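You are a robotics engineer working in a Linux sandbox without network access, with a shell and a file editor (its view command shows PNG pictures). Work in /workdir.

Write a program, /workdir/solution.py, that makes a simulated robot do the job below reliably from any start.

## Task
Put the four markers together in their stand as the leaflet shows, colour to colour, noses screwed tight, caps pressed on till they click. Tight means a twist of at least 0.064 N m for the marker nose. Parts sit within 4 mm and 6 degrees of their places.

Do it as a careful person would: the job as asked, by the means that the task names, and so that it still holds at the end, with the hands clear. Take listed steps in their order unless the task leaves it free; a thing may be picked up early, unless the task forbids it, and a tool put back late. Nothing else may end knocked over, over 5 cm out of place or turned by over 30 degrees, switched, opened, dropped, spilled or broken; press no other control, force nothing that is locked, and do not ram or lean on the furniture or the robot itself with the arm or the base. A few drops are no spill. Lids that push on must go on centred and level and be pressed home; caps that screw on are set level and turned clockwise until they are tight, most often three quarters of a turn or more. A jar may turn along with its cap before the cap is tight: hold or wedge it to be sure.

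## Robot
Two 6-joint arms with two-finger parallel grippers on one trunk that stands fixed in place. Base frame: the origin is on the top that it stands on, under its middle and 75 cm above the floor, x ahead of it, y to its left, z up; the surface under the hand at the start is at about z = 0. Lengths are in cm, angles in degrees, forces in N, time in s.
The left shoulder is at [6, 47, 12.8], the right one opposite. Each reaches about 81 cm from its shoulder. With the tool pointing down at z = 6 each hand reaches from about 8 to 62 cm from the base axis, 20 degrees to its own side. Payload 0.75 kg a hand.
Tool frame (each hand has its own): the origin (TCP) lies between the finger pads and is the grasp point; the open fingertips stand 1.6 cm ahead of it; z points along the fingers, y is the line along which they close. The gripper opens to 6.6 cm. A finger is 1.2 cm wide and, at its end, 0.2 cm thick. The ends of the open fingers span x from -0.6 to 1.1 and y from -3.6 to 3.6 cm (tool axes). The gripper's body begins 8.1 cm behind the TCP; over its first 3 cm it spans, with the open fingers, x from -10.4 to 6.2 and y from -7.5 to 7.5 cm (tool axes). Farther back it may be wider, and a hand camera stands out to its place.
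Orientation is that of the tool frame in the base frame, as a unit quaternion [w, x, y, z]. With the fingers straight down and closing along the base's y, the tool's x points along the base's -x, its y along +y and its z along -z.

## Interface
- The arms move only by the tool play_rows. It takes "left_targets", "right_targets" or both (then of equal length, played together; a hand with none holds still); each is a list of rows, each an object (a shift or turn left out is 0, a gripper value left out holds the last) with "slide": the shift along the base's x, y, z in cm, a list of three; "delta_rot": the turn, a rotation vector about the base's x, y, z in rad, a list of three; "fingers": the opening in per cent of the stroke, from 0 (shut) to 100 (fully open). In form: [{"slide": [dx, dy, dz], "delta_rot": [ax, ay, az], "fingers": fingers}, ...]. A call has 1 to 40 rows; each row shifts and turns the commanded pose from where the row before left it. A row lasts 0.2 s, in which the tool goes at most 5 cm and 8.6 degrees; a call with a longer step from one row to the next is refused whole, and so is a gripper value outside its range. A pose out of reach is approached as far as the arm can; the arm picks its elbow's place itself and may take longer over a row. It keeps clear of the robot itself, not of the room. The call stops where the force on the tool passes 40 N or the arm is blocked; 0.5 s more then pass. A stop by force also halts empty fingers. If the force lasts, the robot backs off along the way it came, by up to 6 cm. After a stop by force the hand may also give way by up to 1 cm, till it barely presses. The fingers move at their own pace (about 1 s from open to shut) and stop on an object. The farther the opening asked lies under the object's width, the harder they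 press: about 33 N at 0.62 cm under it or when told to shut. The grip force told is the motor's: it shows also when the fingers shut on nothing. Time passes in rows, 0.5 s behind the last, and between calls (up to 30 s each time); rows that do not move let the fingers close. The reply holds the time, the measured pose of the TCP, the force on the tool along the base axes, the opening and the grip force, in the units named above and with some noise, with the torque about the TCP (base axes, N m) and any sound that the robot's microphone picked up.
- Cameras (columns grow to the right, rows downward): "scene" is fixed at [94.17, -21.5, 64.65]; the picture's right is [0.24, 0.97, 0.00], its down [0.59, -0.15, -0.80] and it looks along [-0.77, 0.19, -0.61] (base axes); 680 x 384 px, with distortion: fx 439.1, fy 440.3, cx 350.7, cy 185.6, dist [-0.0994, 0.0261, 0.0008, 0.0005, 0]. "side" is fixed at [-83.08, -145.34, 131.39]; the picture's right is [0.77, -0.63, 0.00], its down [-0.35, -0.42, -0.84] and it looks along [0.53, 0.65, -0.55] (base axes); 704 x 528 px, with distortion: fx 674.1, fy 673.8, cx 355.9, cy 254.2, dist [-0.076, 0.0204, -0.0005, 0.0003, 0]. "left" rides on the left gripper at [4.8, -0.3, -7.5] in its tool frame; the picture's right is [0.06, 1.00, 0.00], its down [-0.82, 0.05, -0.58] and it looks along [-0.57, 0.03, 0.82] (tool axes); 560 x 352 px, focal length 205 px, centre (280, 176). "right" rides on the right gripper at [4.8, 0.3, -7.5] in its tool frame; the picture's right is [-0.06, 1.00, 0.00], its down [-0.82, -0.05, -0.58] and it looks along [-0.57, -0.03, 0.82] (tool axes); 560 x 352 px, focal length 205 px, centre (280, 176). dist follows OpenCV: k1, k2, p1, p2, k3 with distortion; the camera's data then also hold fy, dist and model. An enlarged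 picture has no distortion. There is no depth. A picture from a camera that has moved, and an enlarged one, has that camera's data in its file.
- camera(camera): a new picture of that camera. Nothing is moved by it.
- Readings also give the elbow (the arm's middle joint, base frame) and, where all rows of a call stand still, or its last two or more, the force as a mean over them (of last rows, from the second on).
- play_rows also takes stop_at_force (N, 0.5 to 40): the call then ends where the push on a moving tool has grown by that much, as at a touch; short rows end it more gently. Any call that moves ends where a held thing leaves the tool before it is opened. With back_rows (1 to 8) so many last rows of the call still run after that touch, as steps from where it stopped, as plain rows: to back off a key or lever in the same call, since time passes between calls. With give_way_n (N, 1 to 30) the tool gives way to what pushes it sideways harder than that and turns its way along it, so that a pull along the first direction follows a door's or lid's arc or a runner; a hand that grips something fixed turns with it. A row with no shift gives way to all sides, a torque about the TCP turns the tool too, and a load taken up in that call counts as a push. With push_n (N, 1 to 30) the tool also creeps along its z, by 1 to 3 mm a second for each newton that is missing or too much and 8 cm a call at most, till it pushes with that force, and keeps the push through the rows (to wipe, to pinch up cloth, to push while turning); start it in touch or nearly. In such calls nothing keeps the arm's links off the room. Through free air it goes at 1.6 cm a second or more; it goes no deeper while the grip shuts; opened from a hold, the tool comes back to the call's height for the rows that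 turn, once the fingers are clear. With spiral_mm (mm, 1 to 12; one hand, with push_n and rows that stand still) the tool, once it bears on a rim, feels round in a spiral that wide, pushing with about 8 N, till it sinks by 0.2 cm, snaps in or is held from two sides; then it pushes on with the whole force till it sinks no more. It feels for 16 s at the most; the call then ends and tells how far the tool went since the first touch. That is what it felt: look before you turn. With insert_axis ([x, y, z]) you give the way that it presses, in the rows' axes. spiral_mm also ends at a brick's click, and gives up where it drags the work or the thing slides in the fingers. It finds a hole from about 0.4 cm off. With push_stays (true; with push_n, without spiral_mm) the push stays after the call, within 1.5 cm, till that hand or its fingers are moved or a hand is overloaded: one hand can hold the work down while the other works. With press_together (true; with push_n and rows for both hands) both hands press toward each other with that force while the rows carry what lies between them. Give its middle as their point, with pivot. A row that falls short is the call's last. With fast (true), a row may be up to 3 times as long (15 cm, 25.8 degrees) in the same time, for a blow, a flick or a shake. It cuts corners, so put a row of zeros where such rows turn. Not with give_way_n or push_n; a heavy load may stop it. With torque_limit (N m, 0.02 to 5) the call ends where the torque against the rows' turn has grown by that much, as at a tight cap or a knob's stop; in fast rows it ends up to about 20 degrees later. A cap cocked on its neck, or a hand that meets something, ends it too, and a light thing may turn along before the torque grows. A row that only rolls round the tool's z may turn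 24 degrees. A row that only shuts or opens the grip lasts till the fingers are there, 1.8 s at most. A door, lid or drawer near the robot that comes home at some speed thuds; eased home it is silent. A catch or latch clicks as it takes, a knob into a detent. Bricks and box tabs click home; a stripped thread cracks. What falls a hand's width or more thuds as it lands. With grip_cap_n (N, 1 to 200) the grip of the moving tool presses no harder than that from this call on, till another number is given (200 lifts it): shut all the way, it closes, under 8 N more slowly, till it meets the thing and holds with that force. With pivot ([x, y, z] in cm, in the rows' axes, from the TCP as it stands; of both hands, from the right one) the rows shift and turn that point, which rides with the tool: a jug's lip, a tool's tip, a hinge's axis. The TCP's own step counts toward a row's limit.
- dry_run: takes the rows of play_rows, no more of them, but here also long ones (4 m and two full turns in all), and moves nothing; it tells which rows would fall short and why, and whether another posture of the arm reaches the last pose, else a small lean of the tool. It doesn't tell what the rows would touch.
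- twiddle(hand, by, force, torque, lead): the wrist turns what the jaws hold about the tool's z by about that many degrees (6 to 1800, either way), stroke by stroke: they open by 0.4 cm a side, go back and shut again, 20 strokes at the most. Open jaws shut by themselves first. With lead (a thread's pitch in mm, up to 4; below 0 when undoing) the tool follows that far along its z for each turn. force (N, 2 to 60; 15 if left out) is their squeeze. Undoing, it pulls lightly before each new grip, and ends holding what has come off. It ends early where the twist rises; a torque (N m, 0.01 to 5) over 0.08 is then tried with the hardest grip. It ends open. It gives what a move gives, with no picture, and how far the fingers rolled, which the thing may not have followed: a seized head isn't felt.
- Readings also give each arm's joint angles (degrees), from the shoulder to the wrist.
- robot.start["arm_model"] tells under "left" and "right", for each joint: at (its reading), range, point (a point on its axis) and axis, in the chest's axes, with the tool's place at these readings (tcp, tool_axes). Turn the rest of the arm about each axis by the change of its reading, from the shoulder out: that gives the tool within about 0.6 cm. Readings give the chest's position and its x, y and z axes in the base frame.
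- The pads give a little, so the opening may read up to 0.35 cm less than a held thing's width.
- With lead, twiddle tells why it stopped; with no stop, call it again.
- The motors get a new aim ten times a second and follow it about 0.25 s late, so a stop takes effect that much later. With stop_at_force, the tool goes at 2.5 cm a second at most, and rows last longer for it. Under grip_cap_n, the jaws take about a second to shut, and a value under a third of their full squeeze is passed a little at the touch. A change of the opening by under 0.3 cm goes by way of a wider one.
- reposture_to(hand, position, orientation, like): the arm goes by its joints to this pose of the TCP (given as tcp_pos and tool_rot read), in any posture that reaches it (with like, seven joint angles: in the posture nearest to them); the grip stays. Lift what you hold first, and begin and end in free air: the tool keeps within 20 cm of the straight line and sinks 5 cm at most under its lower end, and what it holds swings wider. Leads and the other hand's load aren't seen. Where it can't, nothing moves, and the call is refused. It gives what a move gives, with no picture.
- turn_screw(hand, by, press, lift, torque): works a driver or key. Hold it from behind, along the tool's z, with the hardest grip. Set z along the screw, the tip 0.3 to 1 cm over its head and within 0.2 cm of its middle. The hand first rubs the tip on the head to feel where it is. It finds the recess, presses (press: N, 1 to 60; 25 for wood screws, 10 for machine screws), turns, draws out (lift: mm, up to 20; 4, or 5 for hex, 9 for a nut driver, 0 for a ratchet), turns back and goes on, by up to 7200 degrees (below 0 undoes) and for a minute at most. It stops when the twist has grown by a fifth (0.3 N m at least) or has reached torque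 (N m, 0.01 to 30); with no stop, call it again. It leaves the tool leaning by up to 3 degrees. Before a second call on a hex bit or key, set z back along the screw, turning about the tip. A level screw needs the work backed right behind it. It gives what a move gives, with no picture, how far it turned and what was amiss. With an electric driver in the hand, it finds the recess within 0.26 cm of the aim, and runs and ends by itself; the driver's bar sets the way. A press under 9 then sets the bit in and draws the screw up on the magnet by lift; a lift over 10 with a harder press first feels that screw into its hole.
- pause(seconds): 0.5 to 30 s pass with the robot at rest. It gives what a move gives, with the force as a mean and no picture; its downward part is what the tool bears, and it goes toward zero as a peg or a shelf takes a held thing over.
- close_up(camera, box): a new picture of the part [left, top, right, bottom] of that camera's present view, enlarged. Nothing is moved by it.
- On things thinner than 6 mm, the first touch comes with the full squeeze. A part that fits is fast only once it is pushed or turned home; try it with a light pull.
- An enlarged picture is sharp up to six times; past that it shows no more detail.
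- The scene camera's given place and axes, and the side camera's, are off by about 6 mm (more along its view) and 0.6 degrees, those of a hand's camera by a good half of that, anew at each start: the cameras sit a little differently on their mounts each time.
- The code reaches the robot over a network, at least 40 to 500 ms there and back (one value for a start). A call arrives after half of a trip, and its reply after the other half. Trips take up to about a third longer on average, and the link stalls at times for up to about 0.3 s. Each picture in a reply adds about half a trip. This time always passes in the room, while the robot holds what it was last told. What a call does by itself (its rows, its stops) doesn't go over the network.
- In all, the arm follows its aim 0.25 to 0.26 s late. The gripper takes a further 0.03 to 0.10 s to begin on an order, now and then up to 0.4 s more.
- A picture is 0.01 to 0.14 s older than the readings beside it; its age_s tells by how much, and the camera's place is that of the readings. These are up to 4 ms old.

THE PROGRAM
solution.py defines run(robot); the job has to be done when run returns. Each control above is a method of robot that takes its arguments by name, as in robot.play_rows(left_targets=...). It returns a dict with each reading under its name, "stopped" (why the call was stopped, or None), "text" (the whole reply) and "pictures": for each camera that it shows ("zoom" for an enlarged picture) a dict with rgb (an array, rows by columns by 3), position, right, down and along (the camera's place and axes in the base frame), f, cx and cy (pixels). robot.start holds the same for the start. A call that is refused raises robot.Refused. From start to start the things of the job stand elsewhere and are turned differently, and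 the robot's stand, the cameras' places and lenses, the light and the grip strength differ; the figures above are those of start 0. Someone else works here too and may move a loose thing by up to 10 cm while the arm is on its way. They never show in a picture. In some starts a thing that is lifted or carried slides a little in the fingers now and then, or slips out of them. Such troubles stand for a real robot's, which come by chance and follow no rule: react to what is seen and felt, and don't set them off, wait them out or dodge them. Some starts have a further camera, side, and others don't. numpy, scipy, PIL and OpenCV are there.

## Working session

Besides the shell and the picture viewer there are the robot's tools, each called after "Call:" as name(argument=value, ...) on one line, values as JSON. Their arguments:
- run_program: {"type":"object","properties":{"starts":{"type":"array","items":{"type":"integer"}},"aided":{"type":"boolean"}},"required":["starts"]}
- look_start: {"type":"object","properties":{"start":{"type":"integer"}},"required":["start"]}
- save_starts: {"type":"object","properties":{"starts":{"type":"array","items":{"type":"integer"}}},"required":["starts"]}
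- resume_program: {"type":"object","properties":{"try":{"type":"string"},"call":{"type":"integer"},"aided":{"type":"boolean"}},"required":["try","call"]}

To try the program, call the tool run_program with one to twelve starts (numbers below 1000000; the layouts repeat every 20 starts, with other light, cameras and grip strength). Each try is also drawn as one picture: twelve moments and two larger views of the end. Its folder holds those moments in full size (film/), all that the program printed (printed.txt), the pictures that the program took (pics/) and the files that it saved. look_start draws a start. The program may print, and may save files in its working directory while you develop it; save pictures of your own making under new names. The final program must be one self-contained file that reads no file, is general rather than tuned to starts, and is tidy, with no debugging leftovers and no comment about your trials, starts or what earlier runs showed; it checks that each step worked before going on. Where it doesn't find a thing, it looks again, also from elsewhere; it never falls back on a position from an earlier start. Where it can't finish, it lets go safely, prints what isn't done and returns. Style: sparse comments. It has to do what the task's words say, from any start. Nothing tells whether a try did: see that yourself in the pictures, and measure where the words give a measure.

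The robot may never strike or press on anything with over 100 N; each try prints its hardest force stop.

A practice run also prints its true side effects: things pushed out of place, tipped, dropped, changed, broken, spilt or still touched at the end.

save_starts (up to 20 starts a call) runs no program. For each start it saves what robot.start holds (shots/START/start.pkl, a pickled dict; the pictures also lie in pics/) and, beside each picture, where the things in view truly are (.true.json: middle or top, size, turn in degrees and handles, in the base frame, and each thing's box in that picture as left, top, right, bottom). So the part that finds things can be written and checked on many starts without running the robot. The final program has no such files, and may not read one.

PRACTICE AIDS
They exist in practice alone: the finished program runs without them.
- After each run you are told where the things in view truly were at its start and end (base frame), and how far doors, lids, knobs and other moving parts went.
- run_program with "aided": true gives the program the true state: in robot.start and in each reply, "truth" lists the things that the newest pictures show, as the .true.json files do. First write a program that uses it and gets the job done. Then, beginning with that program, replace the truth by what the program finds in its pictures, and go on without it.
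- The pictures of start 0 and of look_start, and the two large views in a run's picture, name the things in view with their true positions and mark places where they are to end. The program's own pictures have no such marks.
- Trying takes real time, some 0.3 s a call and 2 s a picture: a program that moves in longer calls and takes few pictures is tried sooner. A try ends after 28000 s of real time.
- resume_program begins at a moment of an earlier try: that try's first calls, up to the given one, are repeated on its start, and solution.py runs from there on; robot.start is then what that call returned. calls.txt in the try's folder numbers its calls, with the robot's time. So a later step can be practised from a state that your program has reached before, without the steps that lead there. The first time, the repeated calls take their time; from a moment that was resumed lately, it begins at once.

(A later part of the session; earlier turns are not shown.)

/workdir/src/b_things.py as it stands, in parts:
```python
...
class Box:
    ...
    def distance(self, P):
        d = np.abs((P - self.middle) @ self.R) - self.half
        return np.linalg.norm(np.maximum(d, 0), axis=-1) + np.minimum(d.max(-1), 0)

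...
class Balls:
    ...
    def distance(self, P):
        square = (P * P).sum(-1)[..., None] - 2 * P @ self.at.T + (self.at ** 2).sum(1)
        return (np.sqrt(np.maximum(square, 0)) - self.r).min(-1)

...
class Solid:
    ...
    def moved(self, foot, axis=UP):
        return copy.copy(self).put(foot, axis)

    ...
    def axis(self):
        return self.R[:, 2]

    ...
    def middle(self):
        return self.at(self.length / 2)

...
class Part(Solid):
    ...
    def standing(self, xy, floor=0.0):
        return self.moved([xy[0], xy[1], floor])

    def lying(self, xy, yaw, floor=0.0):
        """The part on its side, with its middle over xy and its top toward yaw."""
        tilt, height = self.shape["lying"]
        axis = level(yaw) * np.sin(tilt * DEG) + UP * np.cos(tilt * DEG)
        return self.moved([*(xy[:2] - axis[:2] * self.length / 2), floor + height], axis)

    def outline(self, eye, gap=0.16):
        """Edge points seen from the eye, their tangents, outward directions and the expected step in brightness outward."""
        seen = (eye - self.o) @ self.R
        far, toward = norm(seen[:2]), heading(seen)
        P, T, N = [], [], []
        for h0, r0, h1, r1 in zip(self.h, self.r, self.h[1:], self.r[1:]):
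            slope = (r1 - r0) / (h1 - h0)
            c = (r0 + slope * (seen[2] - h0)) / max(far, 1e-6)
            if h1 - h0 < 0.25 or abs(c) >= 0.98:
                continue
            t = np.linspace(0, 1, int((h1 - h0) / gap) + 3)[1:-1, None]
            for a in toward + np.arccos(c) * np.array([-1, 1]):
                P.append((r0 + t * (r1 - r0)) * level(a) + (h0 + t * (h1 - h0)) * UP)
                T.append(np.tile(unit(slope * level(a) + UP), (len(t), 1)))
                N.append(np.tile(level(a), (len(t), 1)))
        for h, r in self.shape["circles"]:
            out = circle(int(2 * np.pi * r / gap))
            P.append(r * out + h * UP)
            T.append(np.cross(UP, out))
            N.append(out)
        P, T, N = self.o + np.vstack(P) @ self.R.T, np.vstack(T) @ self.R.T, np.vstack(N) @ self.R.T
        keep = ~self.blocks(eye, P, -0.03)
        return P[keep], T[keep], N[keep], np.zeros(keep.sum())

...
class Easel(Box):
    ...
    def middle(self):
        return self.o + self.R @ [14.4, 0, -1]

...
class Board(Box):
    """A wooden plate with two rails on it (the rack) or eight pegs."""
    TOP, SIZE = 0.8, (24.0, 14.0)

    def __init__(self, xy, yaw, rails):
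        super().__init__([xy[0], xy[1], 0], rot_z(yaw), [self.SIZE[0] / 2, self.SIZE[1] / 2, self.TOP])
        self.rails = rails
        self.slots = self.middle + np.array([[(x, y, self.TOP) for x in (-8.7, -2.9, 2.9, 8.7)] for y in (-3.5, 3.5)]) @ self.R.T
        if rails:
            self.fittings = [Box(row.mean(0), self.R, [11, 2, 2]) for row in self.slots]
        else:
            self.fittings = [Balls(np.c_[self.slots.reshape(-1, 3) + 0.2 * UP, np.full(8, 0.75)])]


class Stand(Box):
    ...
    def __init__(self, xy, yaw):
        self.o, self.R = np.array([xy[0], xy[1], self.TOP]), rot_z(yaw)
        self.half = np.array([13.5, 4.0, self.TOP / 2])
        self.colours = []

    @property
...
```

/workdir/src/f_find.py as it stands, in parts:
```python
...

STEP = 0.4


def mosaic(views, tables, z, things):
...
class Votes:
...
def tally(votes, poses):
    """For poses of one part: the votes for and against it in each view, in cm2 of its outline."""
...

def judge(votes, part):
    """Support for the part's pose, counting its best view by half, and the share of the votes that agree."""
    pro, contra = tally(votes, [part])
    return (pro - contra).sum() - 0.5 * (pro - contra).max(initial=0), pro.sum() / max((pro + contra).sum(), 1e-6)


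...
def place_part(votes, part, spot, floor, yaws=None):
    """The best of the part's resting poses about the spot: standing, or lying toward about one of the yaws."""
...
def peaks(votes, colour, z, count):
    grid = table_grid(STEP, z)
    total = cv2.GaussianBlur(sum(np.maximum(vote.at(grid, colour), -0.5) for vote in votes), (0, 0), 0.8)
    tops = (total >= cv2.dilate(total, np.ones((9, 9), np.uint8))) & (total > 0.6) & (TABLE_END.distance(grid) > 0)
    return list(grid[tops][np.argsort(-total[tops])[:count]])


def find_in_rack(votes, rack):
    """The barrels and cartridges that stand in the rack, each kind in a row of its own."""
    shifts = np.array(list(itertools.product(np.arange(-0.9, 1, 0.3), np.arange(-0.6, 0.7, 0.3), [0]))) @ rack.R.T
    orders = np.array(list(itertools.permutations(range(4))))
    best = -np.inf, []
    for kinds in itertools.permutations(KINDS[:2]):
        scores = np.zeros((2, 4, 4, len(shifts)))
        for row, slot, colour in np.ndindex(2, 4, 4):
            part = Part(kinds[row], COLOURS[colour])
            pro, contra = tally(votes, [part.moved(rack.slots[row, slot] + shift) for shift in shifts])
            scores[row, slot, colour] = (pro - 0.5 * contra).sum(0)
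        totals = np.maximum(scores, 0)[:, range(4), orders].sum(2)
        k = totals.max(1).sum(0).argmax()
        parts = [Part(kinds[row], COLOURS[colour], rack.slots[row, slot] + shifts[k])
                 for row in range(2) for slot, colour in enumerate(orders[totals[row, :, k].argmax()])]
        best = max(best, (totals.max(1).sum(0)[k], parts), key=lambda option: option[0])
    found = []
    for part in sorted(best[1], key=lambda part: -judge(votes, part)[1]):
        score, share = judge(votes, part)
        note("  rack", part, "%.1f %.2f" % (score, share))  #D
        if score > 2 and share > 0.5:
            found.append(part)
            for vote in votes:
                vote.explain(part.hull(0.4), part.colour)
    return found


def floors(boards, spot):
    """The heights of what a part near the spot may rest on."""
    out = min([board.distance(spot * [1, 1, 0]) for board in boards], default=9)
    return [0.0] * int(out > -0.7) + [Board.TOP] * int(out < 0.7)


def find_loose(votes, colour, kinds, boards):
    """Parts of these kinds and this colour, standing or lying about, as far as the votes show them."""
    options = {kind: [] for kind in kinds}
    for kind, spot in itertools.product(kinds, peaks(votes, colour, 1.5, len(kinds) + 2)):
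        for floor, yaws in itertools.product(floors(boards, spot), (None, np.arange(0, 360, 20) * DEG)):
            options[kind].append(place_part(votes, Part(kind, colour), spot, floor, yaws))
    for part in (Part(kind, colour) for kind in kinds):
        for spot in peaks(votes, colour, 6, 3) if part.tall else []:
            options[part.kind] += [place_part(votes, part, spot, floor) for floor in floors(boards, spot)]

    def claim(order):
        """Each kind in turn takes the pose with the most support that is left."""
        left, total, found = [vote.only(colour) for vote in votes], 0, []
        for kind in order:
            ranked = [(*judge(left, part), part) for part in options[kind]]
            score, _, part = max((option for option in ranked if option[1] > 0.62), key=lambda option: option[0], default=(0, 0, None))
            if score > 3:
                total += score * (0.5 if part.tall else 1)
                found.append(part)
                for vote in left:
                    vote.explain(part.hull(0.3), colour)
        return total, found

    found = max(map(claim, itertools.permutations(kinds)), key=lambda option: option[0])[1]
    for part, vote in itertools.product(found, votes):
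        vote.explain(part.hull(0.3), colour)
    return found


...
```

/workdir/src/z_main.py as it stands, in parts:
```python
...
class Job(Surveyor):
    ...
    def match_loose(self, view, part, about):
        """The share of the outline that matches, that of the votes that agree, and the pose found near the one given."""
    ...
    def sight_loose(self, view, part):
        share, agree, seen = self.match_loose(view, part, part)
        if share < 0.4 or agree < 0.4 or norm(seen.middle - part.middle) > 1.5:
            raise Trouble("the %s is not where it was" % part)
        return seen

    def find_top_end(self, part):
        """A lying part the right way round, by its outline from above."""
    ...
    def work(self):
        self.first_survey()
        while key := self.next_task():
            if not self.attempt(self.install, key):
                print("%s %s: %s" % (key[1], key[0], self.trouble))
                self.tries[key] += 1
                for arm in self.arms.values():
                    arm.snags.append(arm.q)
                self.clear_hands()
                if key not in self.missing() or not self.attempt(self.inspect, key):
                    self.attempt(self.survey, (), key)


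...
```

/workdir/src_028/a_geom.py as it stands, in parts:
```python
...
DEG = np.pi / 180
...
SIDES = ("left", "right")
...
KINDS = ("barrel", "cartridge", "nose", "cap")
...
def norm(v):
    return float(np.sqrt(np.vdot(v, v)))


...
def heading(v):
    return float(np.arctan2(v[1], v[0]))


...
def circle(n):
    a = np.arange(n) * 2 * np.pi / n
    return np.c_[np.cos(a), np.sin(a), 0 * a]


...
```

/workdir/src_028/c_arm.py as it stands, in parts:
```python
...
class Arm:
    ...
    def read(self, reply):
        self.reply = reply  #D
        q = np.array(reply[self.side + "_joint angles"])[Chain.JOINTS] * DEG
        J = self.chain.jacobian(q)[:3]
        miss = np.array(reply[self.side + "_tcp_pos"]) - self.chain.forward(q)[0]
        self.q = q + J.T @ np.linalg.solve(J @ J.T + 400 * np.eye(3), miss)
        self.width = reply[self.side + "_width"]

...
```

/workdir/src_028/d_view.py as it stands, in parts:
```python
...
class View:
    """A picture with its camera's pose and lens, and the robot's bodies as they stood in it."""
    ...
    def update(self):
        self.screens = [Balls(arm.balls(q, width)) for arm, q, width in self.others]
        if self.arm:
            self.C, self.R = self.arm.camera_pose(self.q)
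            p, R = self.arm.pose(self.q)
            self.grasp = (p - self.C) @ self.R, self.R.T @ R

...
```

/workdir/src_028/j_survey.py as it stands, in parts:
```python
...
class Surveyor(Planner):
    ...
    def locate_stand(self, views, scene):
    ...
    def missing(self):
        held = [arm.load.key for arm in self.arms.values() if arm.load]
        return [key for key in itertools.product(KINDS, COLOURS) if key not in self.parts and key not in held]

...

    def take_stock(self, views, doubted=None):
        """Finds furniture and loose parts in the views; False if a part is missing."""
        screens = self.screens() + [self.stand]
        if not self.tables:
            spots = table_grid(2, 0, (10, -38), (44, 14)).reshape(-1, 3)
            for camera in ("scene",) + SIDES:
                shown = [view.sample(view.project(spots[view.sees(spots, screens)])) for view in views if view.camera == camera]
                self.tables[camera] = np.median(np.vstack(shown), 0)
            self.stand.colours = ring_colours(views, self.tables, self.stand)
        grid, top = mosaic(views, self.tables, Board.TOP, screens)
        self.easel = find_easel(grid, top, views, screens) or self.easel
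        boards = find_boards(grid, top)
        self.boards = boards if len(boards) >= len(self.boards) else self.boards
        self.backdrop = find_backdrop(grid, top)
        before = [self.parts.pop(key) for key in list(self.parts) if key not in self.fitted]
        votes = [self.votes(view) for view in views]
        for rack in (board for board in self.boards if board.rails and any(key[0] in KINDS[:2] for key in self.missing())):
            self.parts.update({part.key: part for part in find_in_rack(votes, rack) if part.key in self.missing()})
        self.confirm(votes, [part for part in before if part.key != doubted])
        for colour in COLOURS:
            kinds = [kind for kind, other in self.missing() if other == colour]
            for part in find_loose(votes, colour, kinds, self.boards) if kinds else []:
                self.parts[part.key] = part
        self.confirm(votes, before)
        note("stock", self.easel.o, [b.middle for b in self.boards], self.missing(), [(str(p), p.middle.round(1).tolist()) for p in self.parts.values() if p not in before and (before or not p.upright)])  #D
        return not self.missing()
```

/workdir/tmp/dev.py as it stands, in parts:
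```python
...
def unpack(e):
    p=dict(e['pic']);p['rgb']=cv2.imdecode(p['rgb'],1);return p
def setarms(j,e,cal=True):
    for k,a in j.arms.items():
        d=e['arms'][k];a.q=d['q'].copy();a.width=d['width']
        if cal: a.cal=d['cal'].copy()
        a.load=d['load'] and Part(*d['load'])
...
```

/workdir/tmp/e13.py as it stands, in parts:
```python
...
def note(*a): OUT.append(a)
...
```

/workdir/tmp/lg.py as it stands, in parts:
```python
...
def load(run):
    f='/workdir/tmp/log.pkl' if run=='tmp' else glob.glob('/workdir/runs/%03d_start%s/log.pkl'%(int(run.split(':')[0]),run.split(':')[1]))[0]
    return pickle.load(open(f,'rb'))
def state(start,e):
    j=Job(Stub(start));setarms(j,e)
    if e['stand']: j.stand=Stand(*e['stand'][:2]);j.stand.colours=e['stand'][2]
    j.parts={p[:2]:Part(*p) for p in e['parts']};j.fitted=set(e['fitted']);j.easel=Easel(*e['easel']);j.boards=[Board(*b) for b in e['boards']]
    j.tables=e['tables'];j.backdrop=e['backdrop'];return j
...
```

```bash
cd /workdir; python3 - <<'E'
p='src/b_things.py';s=open(p).read()
s=s.replace("TOP, SIZE = 0.8, (24.0, 14.0)","TOP, RAIL, SIZE = 0.8, 2.4, (24.0, 14.0)")
s=s.replace("        self.rails = rails\n","        self.rails, self.floors = rails, [self.TOP] + [self.RAIL] * bool(rails)\n")
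s=s.replace("Box(row.mean(0), self.R, [11, 2, 2])","Box(row.mean(0), self.R, [11, 2, self.RAIL - self.TOP])")
s=s.replace("        self.colours = []\n","        self.colours, self.floors = [], [self.TOP]\n")
open(p,'w').write(s)

p='src/f_find.py';s=open(p).read()
s=s.replace('''def find_in_rack(votes, rack):
    """The barrels and cartridges that stand in the rack, each kind in a row of its own."""''','''def find_in_rack(votes, rack, wanted):
    """Those of the wanted barrels and cartridges that stand in the rack, where each kind has a row of its own."""''')
s=s.replace("        if score > 2 and share > 0.5:","        if part.key in wanted and score > 2 and share > 0.5:")
a=s.index("def floors(");b=s.index("    def claim(order)")
s=s[:a]+'''def floors(supports, spot):
    """The heights of what a part near the spot may rest on."""
    out = {support: support.distance(np.r_[spot[:2], support.middle[2]]) for support in supports}
    return [0.0] * int(min(out.values()) > -0.7) + [z for support in supports if out[support] < 0.7 for z in support.floors]


def find_loose(votes, colour, kinds, supports):
    """Parts of these kinds and this colour, standing or lying about, as far as the votes show them."""
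    options = {kind: [] for kind in kinds}
    low, raised, high = (peaks(votes, colour, z, len(kinds) + 2) for z in (1.5, 4, 6))
    for part in (Part(kind, colour) for kind in kinds):
        places = [(spot, floor) for spot in low for floor in floors(supports, spot) if floor <= Board.TOP]
        places += [(spot, floor) for spot in raised for floor in floors(supports, spot) if floor > Board.TOP]
        options[part.kind] += [place_part(votes, part, *place, np.arange(0, 360, 20) * DEG) for place in places]
        if part.tall:
            places = [(spot, floor) for spot in low + high for floor in floors(supports, spot) if floor <= Board.TOP]
        options[part.kind] += [place_part(votes, part, *place) for place in places]

'''+s[b:]
open(p,'w').write(s)

p='src/j_survey.py';s=open(p).read()
s=s.replace('''        for rack in (board for board in self.boards if board.rails and any(key[0] in KINDS[:2] for key in self.missing())):
            self.parts.update({part.key: part for part in find_in_rack(votes, rack) if part.key in self.missing()})
''','''        self.search_rack(votes, [key for key in self.missing() if key != doubted])
''')
s=s.replace('''kinds, self.boards) if kinds else []:
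                self.parts[part.key] = part
''','''kinds, self.boards + [self.stand]) if kinds else []:
                self.parts[part.key] = part
        self.search_rack(votes, self.missing())
''')
s=s.replace('''    def take_stock(self''','''    def search_rack(self, votes, wanted):
        for board in self.boards:
            if board.rails and any(Part(*key).tall for key in wanted):
                self.parts.update({part.key: part for part in find_in_rack(votes, board, wanted)})

    def take_stock(self''')
open(p,'w').write(s)
E
cat > tmp/e15.py <<'E'
# replay of every take_stock against truth: e15.py run:start ...
from lg import *
import dev,re
OUT=[]
dev.note=lambda *a:OUT.append(a)
NAME={'barrel':'marker barrel','cartridge':'ink cartridge','nose':'marker nose','cap':'nib cap'}
only_first='first' in sys.argv
for r in [a for a in sys.argv[1:] if ':' in a]:
    start,log=load(r);L=open('/workdir/runs/%03d_start%s/notes.txt'%(int(r.split(':')[0]),r.split(':')[1])).read().split('\n')
    doubted=None;last=0
    for l in L:
        m=re.search(r'TROUBLE .*?(\w+) (barrel|cartridge|nose|cap)',l)
        if m: doubted=(m[2],m[1])
        m=re.search(r' p(\d+) stock',l)
        if not m: continue
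        k=int(m[1]);j=state(start,log[k]);V=[]
        i=k-1
        while log[i]['cam'] in SIDES and log[i]['pic']['f']<210 and i>0 and (doubted is None or len(V)<12): i-=1;V.append(i+1)
        W=[]
        for i in V[::-1]:
            setarms(j,log[i],cal=False);W.append(View(unpack(log[i]),j.arms,log[i]['cam']))
        setarms(j,log[k]);scene=View(unpack(log[k]),j.arms,'scene')
        t=time.time();j.locate_stand(W,scene);j.take_stock([scene]+W,doubted);t=time.time()-t
        T={}
        for e in log[k-len(V):k+1]:
            for x in e['truth'] or []: T[x['name'],tuple(np.round(x['centre']))]=x
        after={p[:2]:Part(*p) for p in log[k+1]['parts']} if k+1<len(log) else {}
        bad=[];off=np.median([min((np.array(x['centre'])-p.middle for x in T.values() if x['name']==NAME[p.kind]),key=norm) for p in j.parts.values() if p.kind!='cap'],0)
        for key,p in j.parts.items():
            if key in j.fitted: continue
            d=min([norm(np.array(x['centre'])-p.middle-off) for x in T.values() if x['name']==NAME[p.kind]],default=99)
            o=after.get(key);ch=o is None or norm(o.middle-p.middle)>0.5 or o.axis@p.axis<0.8 and p.kind!='cap'
            if d>0.8 and key!=('cap','green') or ch: bad.append('%s %s d%.1f %s'%(p,p.middle.round(1),d,'(was %s)'%(o and o.middle.round(1)) if ch else ''))
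        print(r,k,doubted and doubted[::-1],len(V),'%.0fs'%t,j.missing(),bad,flush=True)
        if only_first: break
E
cd tmp; (timeout 570 python3 e15.py 28:509 28:517 28:504 28:500 28:502 28:503 > o1.txt 2>&1 &) ; timeout 570 python3 e15.py 28:518 28:505 28:507 28:510 28:511 28:514 > o2.txt 2>&1; sleep 20; cut -c1-260 o1.txt o2.txt
```

```text
28:509 19 None 18 18s [] ['blue nose [29.8  5.9  4.8] d17.6 (was [ 35.2 -19.7   3.8])', 'black cap [41.2  7.3  4.9] d15.3 (was [ 40.5 -22.3   2.8])', 'black nose [ 40.6 -22.2   3.8] d0.3 (was [ 52.7 -22.1   3. ])']
28:509 85 ('black', 'nose') 12 9s [] ['black nose [ 52.1 -22.7   3. ] d11.5 (was [ 40.7 -22.2   3.8])', 'black cap [ 40.6 -22.3   2.8] d11.4 (was [ 52.  -22.5   2. ])']
28:509 100 ('black', 'nose') 12 8s [] []
28:509 187 ('black', 'nose') 12 11s [] ['black nose [ 52.1 -22.6   3. ] d29.5 ', 'black cap [28.5 -5.8  1.2] d9.6 ']
28:509 201 ('black', 'nose') 12 13s [] ['black nose [ 52.2 -22.3   3. ] d29.4 (was [29.3 -5.4  1.1])', 'black cap [28.5 -5.9  1.2] d9.6 (was [ 52.1 -22.2   2. ])']
28:509 215 ('black', 'nose') 12 9s [('nose', 'black')] []
28:517 19 None 18 17s [] ['blue cap [25.6 -3.8  4.9] d19.8 (was [ 53.  -24.7   1.2])']
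28:517 46 ('blue', 'barrel') 12 8s [] ['blue barrel [44.5 24.   3.5] d0.1 (was [42.5 24.   5.6])']
28:517 60 ('blue', 'barrel') 12 9s [] ['blue barrel [44.5 24.   3.5] d0.1 (was [42.5 24.   5.6])']
28:517 80 ('blue', 'barrel') 12 9s [] ['blue barrel [44.5 23.9  3.5] d0.1 (was [42.5 24.   5.6])']
28:517 94 ('blue', 'barrel') 12 11s [] ['blue barrel [44.4 24.   3.5] d0.1 (was [42.5 24.   5.6])']
28:517 108 ('blue', 'barrel') 12 7s [] ['blue barrel [44.5 23.9  3.5] d0.1 (was [42.5 24.   5.6])']
28:517 159 ('red', 'nose') 12 8s [] ['blue barrel [42.6 23.6  5.6] d2.7 ']
28:517 175 ('red', 'nose') 12 9s [] ['blue barrel [42.6 23.6  5.6] d2.7 ']
28:504 19 None 18 19s [] ['blue cap [38.6  0.4  4.9] d9.0 (was [ 47.  -32.7   2. ])', 'blue nose [ 47.  -32.7   3. ] d8.3 (was [ 19.9 -19.1   1.1])']
28:504 74 ('red', 'cartridge') 12 9s [] ['blue nose [ 19.9 -19.1   1.1] d1.5 ']
28:504 110 ('blue', 'nose') 12 10s [] ['blue nose [ 19.9 -19.    1.1] d1.5 ']
28:504 124 ('blue', 'nose') 12 7s [] []
28:504 159 ('blue', 'nose') 12 9s [] ['blue nose [ 22.2 -18.6   1.1] d1.6 (was [ 20.6 -17.8   1.1])']
28:500 45 None 24 22s [] ['blue cap [27.7 -1.   4.9] d13.0 (was [ 13.8 -26.2   2. ])']
28:500 84 ('green', 'cartridge') 12 9s [] []
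28:500 97 ('green', 'cartridge') 12 9s [] []
28:500 128 ('green', 'cartridge') 12 8s [] []
28:500 141 ('green', 'cartridge') 12 6s [] ['green cartridge [36.3 12.7  0.7] d1.7 ']
28:500 160 ('green', 'cartridge') 12 5s [] []
28:518 19 None 18 21s [] ['blue cartridge [21.1 -0.8  4.4] d23.0 (was [20.4 22.1  6.1])']
28:518 76 ('green', 'cartridge') 12 10s [] ['green cartridge [19.7  4.2  5.3] d5.0 ']
28:518 90 ('green', 'cartridge') 12 9s [] ['green cartridge [19.6 -3.5  5.3] d5.3 (was [19.7  4.3  5.3])']
28:518 104 ('green', 'cartridge') 12 11s [] ['green cartridge [19.7  4.3  5.3] d5.1 ']
28:518 118 ('green', 'cartridge') 12 10s [] ['green cartridge [19.7  4.2  5.3] d5.0 ']
28:518 132 ('green', 'cartridge') 12 10s [] ['green cartridge [19.1  2.   4.4] d4.6 (was [19.7  4.3  5.3])']
28:518 167 ('blue', 'nose') 12 10s [] ['green cartridge [19.7  4.3  5.3] d5.1 ']
28:505 19 None 18 15s [] ['blue nose [22.2 -5.3  4.8] d22.6 (was [ 34.8 -30.7   3. ])']
28:505 46 ('blue', 'barrel') 12 9s [] []
28:505 108 ('red', 'nose') 12 7s [] []
28:507 19 None 18 18s [] ['blue nose [34.  -6.9  4.8] d11.3 (was [ 56.5 -28.2   3. ])']
28:507 97 None 6 5s [] []
28:507 145 ('green', 'cap') 12 10s [] []
28:510 19 None 18 16s [] ['blue cap [ 36.5 -10.5   4.9] d14.1 (was [ 42.7 -40.    2. ])']
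28:510 58 ('green', 'cartridge') 12 8s [] []
28:510 137 ('green', 'cap') 12 8s [] []
28:511 19 None 18 16s [] ['blue nose [32.6  0.1  4.8] d10.2 (was [ 50.1 -30.4   3.8])']
28:511 84 ('black', 'nose') 12 10s [] []
28:514 19 None 18 21s [] []
28:514 40 ('red', 'barrel') 12 10s [('cartridge', 'black')] []
28:514 125 ('green', 'nose') 12 8s [] []
```

```bash
cd /workdir; python3 - <<'E'
p='src/b_things.py';s=open(p).read()
s=s.replace("        self.colours, self.floors = [], [self.TOP]\n","        self.colours = []\n")
open(p,'w').write(s)
p='src/j_survey.py';s=open(p).read()
s=s.replace("self.boards + [self.stand]) if kinds","self.boards) if kinds")
s=s.replace('''            pro, contra = tally(votes, [part])
            if part.key in self.missing() and contra.sum() <= 0.4 * pro.sum():
''','''            pro, contra = weigh(votes, part, SLACK)
            if part.key in self.missing() and contra.sum() <= 0.35 * pro.sum():
''')
open(p,'w').write(s)
p='src/f_find.py';s=open(p).read()
a=s.index("def floors(");b=s.index("def find_loose(")
s=s[:a]+'''def floors(boards, spot):
    """The heights of what a part near the spot may rest on."""
    out = {board: board.distance(spot * [1, 1, 0]) for board in boards}
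    return [0.0] * int(min(out.values(), default=9) > -0.7) + [z for board in boards if out[board] < 0.7 for z in board.floors]


'''+s[b:]
s=s.replace("supports","boards")
s=s.replace('''def judge(votes, part):
    """Support for the part's pose, counting its best view by half, and the share of the votes that agree."""
    pro, contra = tally(votes, [part])
''','''def weigh(votes, part, slack):
    """The votes for and against a pose in each view, which may be off by slack."""
    shifts = [0, *(slack * circle(6))] if slack else [0]
    pro, contra = tally(votes, [part.moved(part.o + shift, part.axis) for shift in shifts])
    best = range(len(votes)), (pro - contra).argmax(1)
    return pro[best], contra[best]


def judge(votes, part, slack=0.0):
    """Support for the part's pose, counting its best view by half, and the share of the votes that agree."""
    pro, contra = weigh(votes, part, slack)
''')
s=s.replace("ranked = [(*judge(left, part), part) for part in options[kind]]","ranked = [(*judge(left, part, SLACK), part) for part in options[kind]]")
s=s.replace("STEP = 0.4\n","STEP = 0.4\nSLACK = 0.35                                    # by how much the views of a survey disagree\n")
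s=s.replace('''    found = max(map(claim, itertools.permutations(kinds)), key=lambda option: option[0])[1]
''','''    found = max(map(claim, itertools.permutations(kinds)), key=lambda option: option[0])[1]
    note("  loose", colour, [(p, [[(judge(votes, o, k), o) for o in options[kind]] for kind in kinds]) for p in found for k in (0, SLACK)]) if DEEP else 0  #D
''')
s=s.replace("STEP = 0.4\n","STEP = 0.4\nDEEP = False  #D\n")
open(p,'w').write(s)
E
cat >> tmp/e15.py <<'E'
E
python3 - <<'E'
s=open('/workdir/tmp/e15.py').read()
s=s.replace("only_first=","dev.DEEP=True;M=[]\nonly_first=")
s=s.replace("t=time.time();j.locate","OUT.clear();t=time.time();j.locate")
s=s.replace("        if only_first: break",'''        for o in OUT:
            if o[0]=='  loose':
                for (p,a),(_,b) in zip(o[2][::2],o[2][1::2]):
                    row=[]
                    for opts in(a,b):
                        al=[x for k in opts for x in k];me=[x for x in al if x[1] is p][0][0]
                        riv=max([x[0][0] for x in al if x[1].kind!=p.kind and norm(x[1].middle-p.middle)<3],default=0)
                        row+=[me[0],me[1],me[0]-riv]
                    M.append(row+[p.kind=='nose'])
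                    if row[5]<1.5 or row[4]<0.75: print('     ',p,p.upright,np.round(row,2))
        if only_first: break
M=np.array(M)
for k in(0,1): print(k,np.percentile(M[M[:,6]==k][:,:6],[0,5,50],0))''')
open('/workdir/tmp/e15.py','w').write(s)
E
cd tmp; (timeout 570 python3 e15.py 28:509 28:504 28:500 28:502 28:503 > o1.txt 2>&1 &) ; timeout 570 python3 e15.py 28:505 28:507 28:510 28:511 28:514 28:517 > o2.txt 2>&1; sleep 5; cut -c1-230 o1.txt o2.txt
```

```text
28:509 19 None 18 30s [] ['blue nose [29.3  5.9  1.1] d18.0 (was [ 35.2 -19.7   3.8])', 'black nose [43.9  6.   1.1] d13.6 (was [ 52.7 -22.1   3. ])', 'black cap [ 40.5 -22.3   2.8] d11.9 ']
      red cap True [45.93  0.95  1.27 47.39  0.96  0.55]
      green cap True [18.58  0.81  0.24 21.71  0.86  0.14]
      black cap True [25.8   0.76  0.35 28.51  0.79  0.64]
28:509 85 ('black', 'nose') 12 13s [] []
      black nose True [12.6   0.66 -1.33 14.71  0.69 -0.93]
28:509 100 ('black', 'nose') 12 12s [] []
28:509 187 ('black', 'nose') 12 18s [] ['black cap [28.5 -5.8  1.2] d9.6 ', 'black nose [ 52.1 -22.6   3. ] d29.5 ']
      black cap False [13.46  0.69  2.96 15.57  0.73  2.2 ]
      black nose True [10.7   0.66 -1.73 12.33  0.68 -1.57]
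28:509 201 ('black', 'nose') 12 14s [] ['black nose [ 52.2 -22.3   3. ] d29.4 (was [29.3 -5.4  1.1])', 'black cap [28.5 -5.9  1.2] d9.6 (was [ 52.1 -22.2   2. ])']
      black nose True [17.24  0.72 -1.55 18.78  0.74 -1.66]
      black cap False [13.65  0.7   4.18 16.46  0.73  3.79]
28:509 215 ('black', 'nose') 12 13s [] ['black nose [29.2 -5.4  1.1] d1.5 (was [55.  49.7  1.1])']
      black nose False [6.19 0.59 6.19 9.56 0.63 9.56]
28:504 19 None 18 29s [] ['blue nose [40.   0.8  3. ] d13.5 (was [ 19.9 -19.1   1.1])']
      blue nose True [67.59  1.   -0.06 74.36  1.   -0.14]
28:504 74 ('red', 'cartridge') 12 12s [] ['blue nose [ 19.9 -19.1   1.1] d1.5 ']
28:504 110 ('blue', 'nose') 12 11s [] ['blue nose [ 19.9 -19.    1.1] d1.5 ']
28:504 124 ('blue', 'nose') 12 11s [] []
28:504 159 ('blue', 'nose') 12 11s [] ['blue nose [ 22.2 -18.6   1.1] d1.6 (was [ 20.6 -17.8   1.1])']
28:500 45 None 24 29s [] ['blue cap [29.  -0.2  2. ] d14.2 (was [ 13.8 -26.2   2. ])', 'black nose [30.1 13.1  1.1] d12.1 (was [ 19.7 -22.9   3. ])']
      green nose True [48.29  0.87  0.34 49.81  0.88  1.48]
      blue cap True [47.02  1.   -0.41 50.94  1.    0.11]
      black nose False [29.71  1.    0.94 30.8   1.   -0.47]
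28:500 84 ('green', 'cartridge') 12 11s [] []
28:500 97 ('green', 'cartridge') 12 10s [] []
28:500 128 ('green', 'cartridge') 12 11s [] []
28:500 141 ('green', 'cartridge') 12 10s [] ['green cartridge [36.3 12.7  0.7] d1.7 ']
28:500 160 ('green', 'cartridge') 12 9s [] []
28:500 211 ('red', 'cap') 12 12s [] []
28:502 19 None 18 19s [] ['blue nose [26.8  3.8  1.1] d21.3 (was [ 47.8 -30.9   3. ])']
28:502 66 ('red', 'cartridge') 12 11s [('cartridge', 'blue')] []
28:502 79 ('red', 'cartridge') 12 10s [] ['blue cartridge [20.1 21.7  6.1] d0.3 (was None)']
28:502 92 ('red', 'cartridge') 12 10s [('cartridge', 'blue')] []
28:503 19 None 18 17s [] ['green nose [14.  11.7  1.1] d32.1 (was [ 58.1 -20.6   3. ])', 'black nose [14.9 10.8  3. ] d30.9 (was [ 34.4 -34.3   3. ])']
      black nose True [19.23  1.    0.39 20.89  1.    0.9 ]
28:503 78 ('green', 'cartridge') 12 8s [] []
      black nose True [13.73  0.7  13.73 16.09  0.74 16.09]
28:503 159 ('green', 'cap') 12 6s [] []
0 [[13.46  0.69 -0.41 15.57  0.73  0.11]
 [15.75  0.72  0.31 17.01  0.76  0.43]
 [42.49  0.94  4.99 43.4   0.94  3.94]]
1 [[ 6.19  0.59 -1.73  9.56  0.63 -1.66]
 [11.46  0.66 -1.46 13.28  0.69 -1.32]
 [36.    0.94  3.25 36.    0.95  3.43]]
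28:505 19 None 18 34s [] ['blue nose [24.3 -4.7  1.1] d20.4 (was [ 34.8 -30.7   3. ])']
      black nose True [32.64  0.8   1.01 34.41  0.81  0.86]
      black cap True [31.07  0.8   0.77 32.37  0.81  1.41]
28:505 46 ('blue', 'barrel') 12 14s [] []
      black cap True [8.21 0.65 8.21 8.6  0.65 8.6 ]
28:505 108 ('red', 'nose') 12 12s [] []
28:507 19 None 18 28s [] ['blue nose [35.  -6.5  1.1] d12.3 (was [ 56.5 -28.2   3. ])']
      black cap True [28.33  0.85  1.8  31.11  0.88  1.42]
28:507 97 None 6 8s [] []
28:507 145 ('green', 'cap') 12 13s [] []
28:510 19 None 18 25s [] ['blue cap [37.9 -9.5  2. ] d15.5 (was [ 42.7 -40.    2. ])']
      blue cap True [61.    1.   -0.31 65.8   1.    0.06]
28:510 58 ('green', 'cartridge') 12 13s [] []
28:510 137 ('green', 'cap') 12 11s [] []
28:511 19 None 18 27s [] ['red cap [39.8 -0.3  2. ] d16.3 (was [ 25.8 -39.8   2. ])', 'blue nose [33.5  0.5  1.1] d9.8 (was [ 50.1 -30.4   3.8])']
      red cap True [40.57  1.    0.92 43.84  1.    0.62]
28:511 84 ('black', 'nose') 12 11s [] []
28:514 19 None 18 28s [] []
28:514 40 ('red', 'barrel') 12 15s [('cartridge', 'black')] []
28:514 125 ('green', 'nose') 12 12s [] []
28:517 19 None 18 28s [] ['blue nose [ 40.1 -19.6   3. ] d0.8 (was [ 40.  -19.6   3.8])']
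      green cap True [31.03  0.85  0.11 33.81  0.89 -0.23]
      blue cap False [48.18  0.91 -0.1  51.72  0.93 -0.72]
28:517 46 ('blue', 'barrel') 12 10s [] ['blue barrel [44.5 24.   3.5] d0.2 (was [42.5 24.   5.6])']
28:517 60 ('blue', 'barrel') 12 10s [] ['blue barrel [44.5 24.   3.5] d0.1 (was [42.5 24.   5.6])']
28:517 80 ('blue', 'barrel') 12 9s [] ['blue barrel [44.5 23.9  3.5] d0.1 (was [42.5 24.   5.6])']
      green cap True [10.87  0.71 10.87 12.41  0.74 12.41]
28:517 94 ('blue', 'barrel') 12 7s [] ['blue barrel [44.4 24.   3.5] d0.1 (was [42.5 24.   5.6])']
28:517 108 ('blue', 'barrel') 12 9s [] ['blue barrel [44.5 23.9  3.5] d0.1 (was [42.5 24.   5.6])']
28:517 159 ('red', 'nose') 12 7s [] ['blue barrel [42.6 23.6  5.6] d2.7 ']
28:517 175 ('red', 'nose') 12 8s [] ['blue barrel [42.6 23.6  5.6] d2.7 ']
0 [[ 8.21  0.65 -0.31  8.6   0.65 -0.72]
 [10.66  0.72  0.06 12.22  0.76 -0.01]
 [41.53  0.93  4.77 43.21  0.94  4.29]]
1 [[20.02  0.8  -1.11 20.02  0.81  0.86]
 [31.62  0.81  0.63 32.51  0.82  1.8 ]
 [52.61  0.95  4.28 57.34  0.96  5.17]]
```

```bash
cd /workdir; python3 - <<'E'
p='src/j_survey.py';s=open(p).read()
s=s.replace('''            pro, contra = weigh(votes, part, SLACK)
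            if part.key in self.missing() and contra.sum() <= 0.35 * pro.sum():
''','''            pro, contra = tally(votes, [part])
            if part.key in self.missing() and contra.sum() <= 0.4 * pro.sum():
''')
open(p,'w').write(s)
p='src/f_find.py';s=open(p).read()
a=s.index("def weigh(");b=s.index("    return (pro - contra).sum() - 0.5")
s=s[:a]+'''def judge(votes, part):
    """Support for the part's pose, counting its best view by half, and the share of the votes that agree."""
    pro, contra = tally(votes, [part])
'''+s[b:]
s=s.replace("judge(left, part, SLACK)","judge(left, part)").replace("SLACK = 0.35                                    # by how much the views of a survey disagree\n","")
s=s.replace("[(p, [[(judge(votes, o, k), o) for o in options[kind]] for kind in kinds]) for p in found for k in (0, SLACK)]","[(p, [(judge(votes, o), o) for kind in kinds for o in options[kind]]) for p in found]")
s=s.replace("if option[1] > 0.62)","if option[1] > 0.58)")
open(p,'w').write(s)

p='src/b_things.py';s=open(p).read()
s=s.replace('''    def outline(self, eye, gap=0.16):''','''    def instead_of(self, other):
        if other.upright:
            return self.standing(other.middle, other.floor)
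        return self.lying(other.middle, heading(other.axis), other.floor)

    def outline(self, eye, gap=0.16):''')
open(p,'w').write(s)

p='src/z_main.py';s=open(p).read()
s=s.replace('''        share, agree, seen = self.match_loose(view, part, part)
        if share < 0.4''','''        share, agree, seen = self.match_loose(view, part, part)
        cap = self.parts.get(("cap", part.colour))
        if part.kind == "nose" and cap and share < 0.65 and self.match_loose(view, part, cap.instead_of(part))[0] > share + 0.15:
            self.parts.update({cap.key: cap.instead_of(part), part.key: part.instead_of(cap)})
            raise MixedUp("the %s was taken for the %s" % (cap, part))
        if share < 0.4''')
s=s.replace('''                self.tries[key] += 1
                for arm''','''                self.tries[key] += 1
                if isinstance(self.trouble, MixedUp):
                    continue
                for arm''')
open(p,'w').write(s)
s=open('tmp/e15.py').read()
s=s.replace("j=state(start,log[k]);V=[]","j=state(start,log[k]);V=[]\n        if not j.stand.colours: j.tables={}")
a=s.index("                for (p,a),(_,b)");b=s.index("        if only_first: break")
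s=s[:a]+'''                for p,al in o[2]:
                    me=[x for x in al if x[1] is p][0][0]
                    riv=max([x[0][0] for x in al if x[1].kind!=p.kind and norm(x[1].middle-p.middle)<3],default=0)
                    row=[me[0],me[1],me[0]-riv];M.append(row+[p.colour=='black'])
                    if row[2]<0 or row[1]<0.72: print('     ',p,p.upright,np.round(row,2))
'''+s[b:]
s=s.replace("M[M[:,6]==k][:,:6]","M[M[:,3]==k][:,:3]")
open('tmp/e15.py','w').write(s)
E
grep -n -A8 "^class Trouble" src/*.py
```

```text
src/a_geom.py:16:class Trouble(Exception):
src/a_geom.py-17-    """A step did not work out."""
src/a_geom.py-18-
src/a_geom.py-19-
src/a_geom.py-20-class Slipped(Trouble):
src/a_geom.py-21-    def __init__(self, arm):
src/a_geom.py-22-        super().__init__("the %s slipped out of the fingers" % arm.load)
src/a_geom.py-23-        arm.load = None
src/a_geom.py-24-
```

```bash
cd /workdir; ls; wc -l src/*; cat build.sh; cat src/a_geom.py
```

```text
__pycache__
build.sh
exp
pics
runs
shots
solution.py
src
src_018
src_022
src_025
src_028
src_old
start0
tmp
   103 src/a_geom.py
   268 src/b_things.py
   318 src/c_arm.py
   101 src/d_view.py
   211 src/e_fit.py
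   271 src/f_find.py
   125 src/h_room.py
   213 src/i_plan.py
   154 src/j_survey.py
   537 src/z_main.py
  2301 total
#!/bin/bash
# ./build.sh [extra dev file] | ./build.sh final
cd /workdir
if [ "$1" = final ]; then cat src/[a-z]_*.py | grep -v '#D$' > solution.py
else cat src/[a-z]_*.py $1 exp/log.py > solution.py; fi
python3 -m py_compile solution.py; python3 -m pyflakes solution.py 2>/dev/null | head
"""Assembles four markers in their stand: barrels, cartridges, noses, caps."""
import copy
import itertools
import re

import cv2
import numpy as np

DEG = np.pi / 180
UP = np.array([0.0, 0.0, 1.0])
SIDES = ("left", "right")
COLOURS = ("red", "green", "blue", "black")
KINDS = ("barrel", "cartridge", "nose", "cap")


class Trouble(Exception):
    """A step did not work out."""


class Slipped(Trouble):
    def __init__(self, arm):
        super().__init__("the %s slipped out of the fingers" % arm.load)
        arm.load = None


# ---------------------------------------------------------------- geometry

def norm(v):
    return float(np.sqrt(np.vdot(v, v)))


def unit(v):
    v = np.asarray(v, float)
    return v / np.maximum(np.linalg.norm(v, axis=-1, keepdims=True), 1e-12)


def rot(v):
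    return cv2.Rodrigues(np.asarray(v, float))[0]


def rotvec(R):
    v = np.array([R[2, 1] - R[1, 2], R[0, 2] - R[2, 0], R[1, 0] - R[0, 1]]) / 2
    s, c = norm(v), (np.trace(R) - 1) / 2
    if s < 1e-6:
        return v if c > 0 else cv2.Rodrigues(R)[0].ravel()
    return v * np.arctan2(s, c) / s


def rot_y(a):
    c, s = np.cos(a), np.sin(a)
    return np.array([[c, 0, s], [0, 1, 0], [-s, 0, c]])


def rot_z(a):
    c, s = np.cos(a), np.sin(a)
    return np.array([[c, -s, 0], [s, c, 0], [0, 0, 1]])


def wrap(a):
    return (a + np.pi) % (2 * np.pi) - np.pi


def heading(v):
    return float(np.arctan2(v[1], v[0]))


def level(a):
    return np.array([np.cos(a), np.sin(a), 0.0])


def circle(n):
    a = np.arange(n) * 2 * np.pi / n
    return np.c_[np.cos(a), np.sin(a), 0 * a]


def angle(a, b):
    return float(np.arctan2(norm(np.cross(a, b)), np.dot(a, b)))


def turn_to(a, b):
    """The shortest rotation that takes direction a to direction b."""
    return rot(unit(np.cross(a, b)) * angle(a, b))


def frame_along(axis):
    """Axes whose third one is the given direction."""
    x, y, z = np.asarray(axis, float) / norm(axis)
    k = 1 / max(1 + z, 1e-9)
    return np.array([[1 - k * x * x, -k * x * y, x], [-k * x * y, 1 - k * y * y, y], [-x, -y, z]])


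def attitude(yaw, lean=0.0):
    """Tool pointing down, with its fingers swung by lean toward the heading yaw."""
    return rot_z(yaw) @ rot_y(np.pi - lean)


def orthonormal(M):
    u, _, v = np.linalg.svd(M)
    return u @ v


def camera_axes(picture):
    return orthonormal(np.array([picture["right"], picture["down"], picture["along"]], float).T)
```

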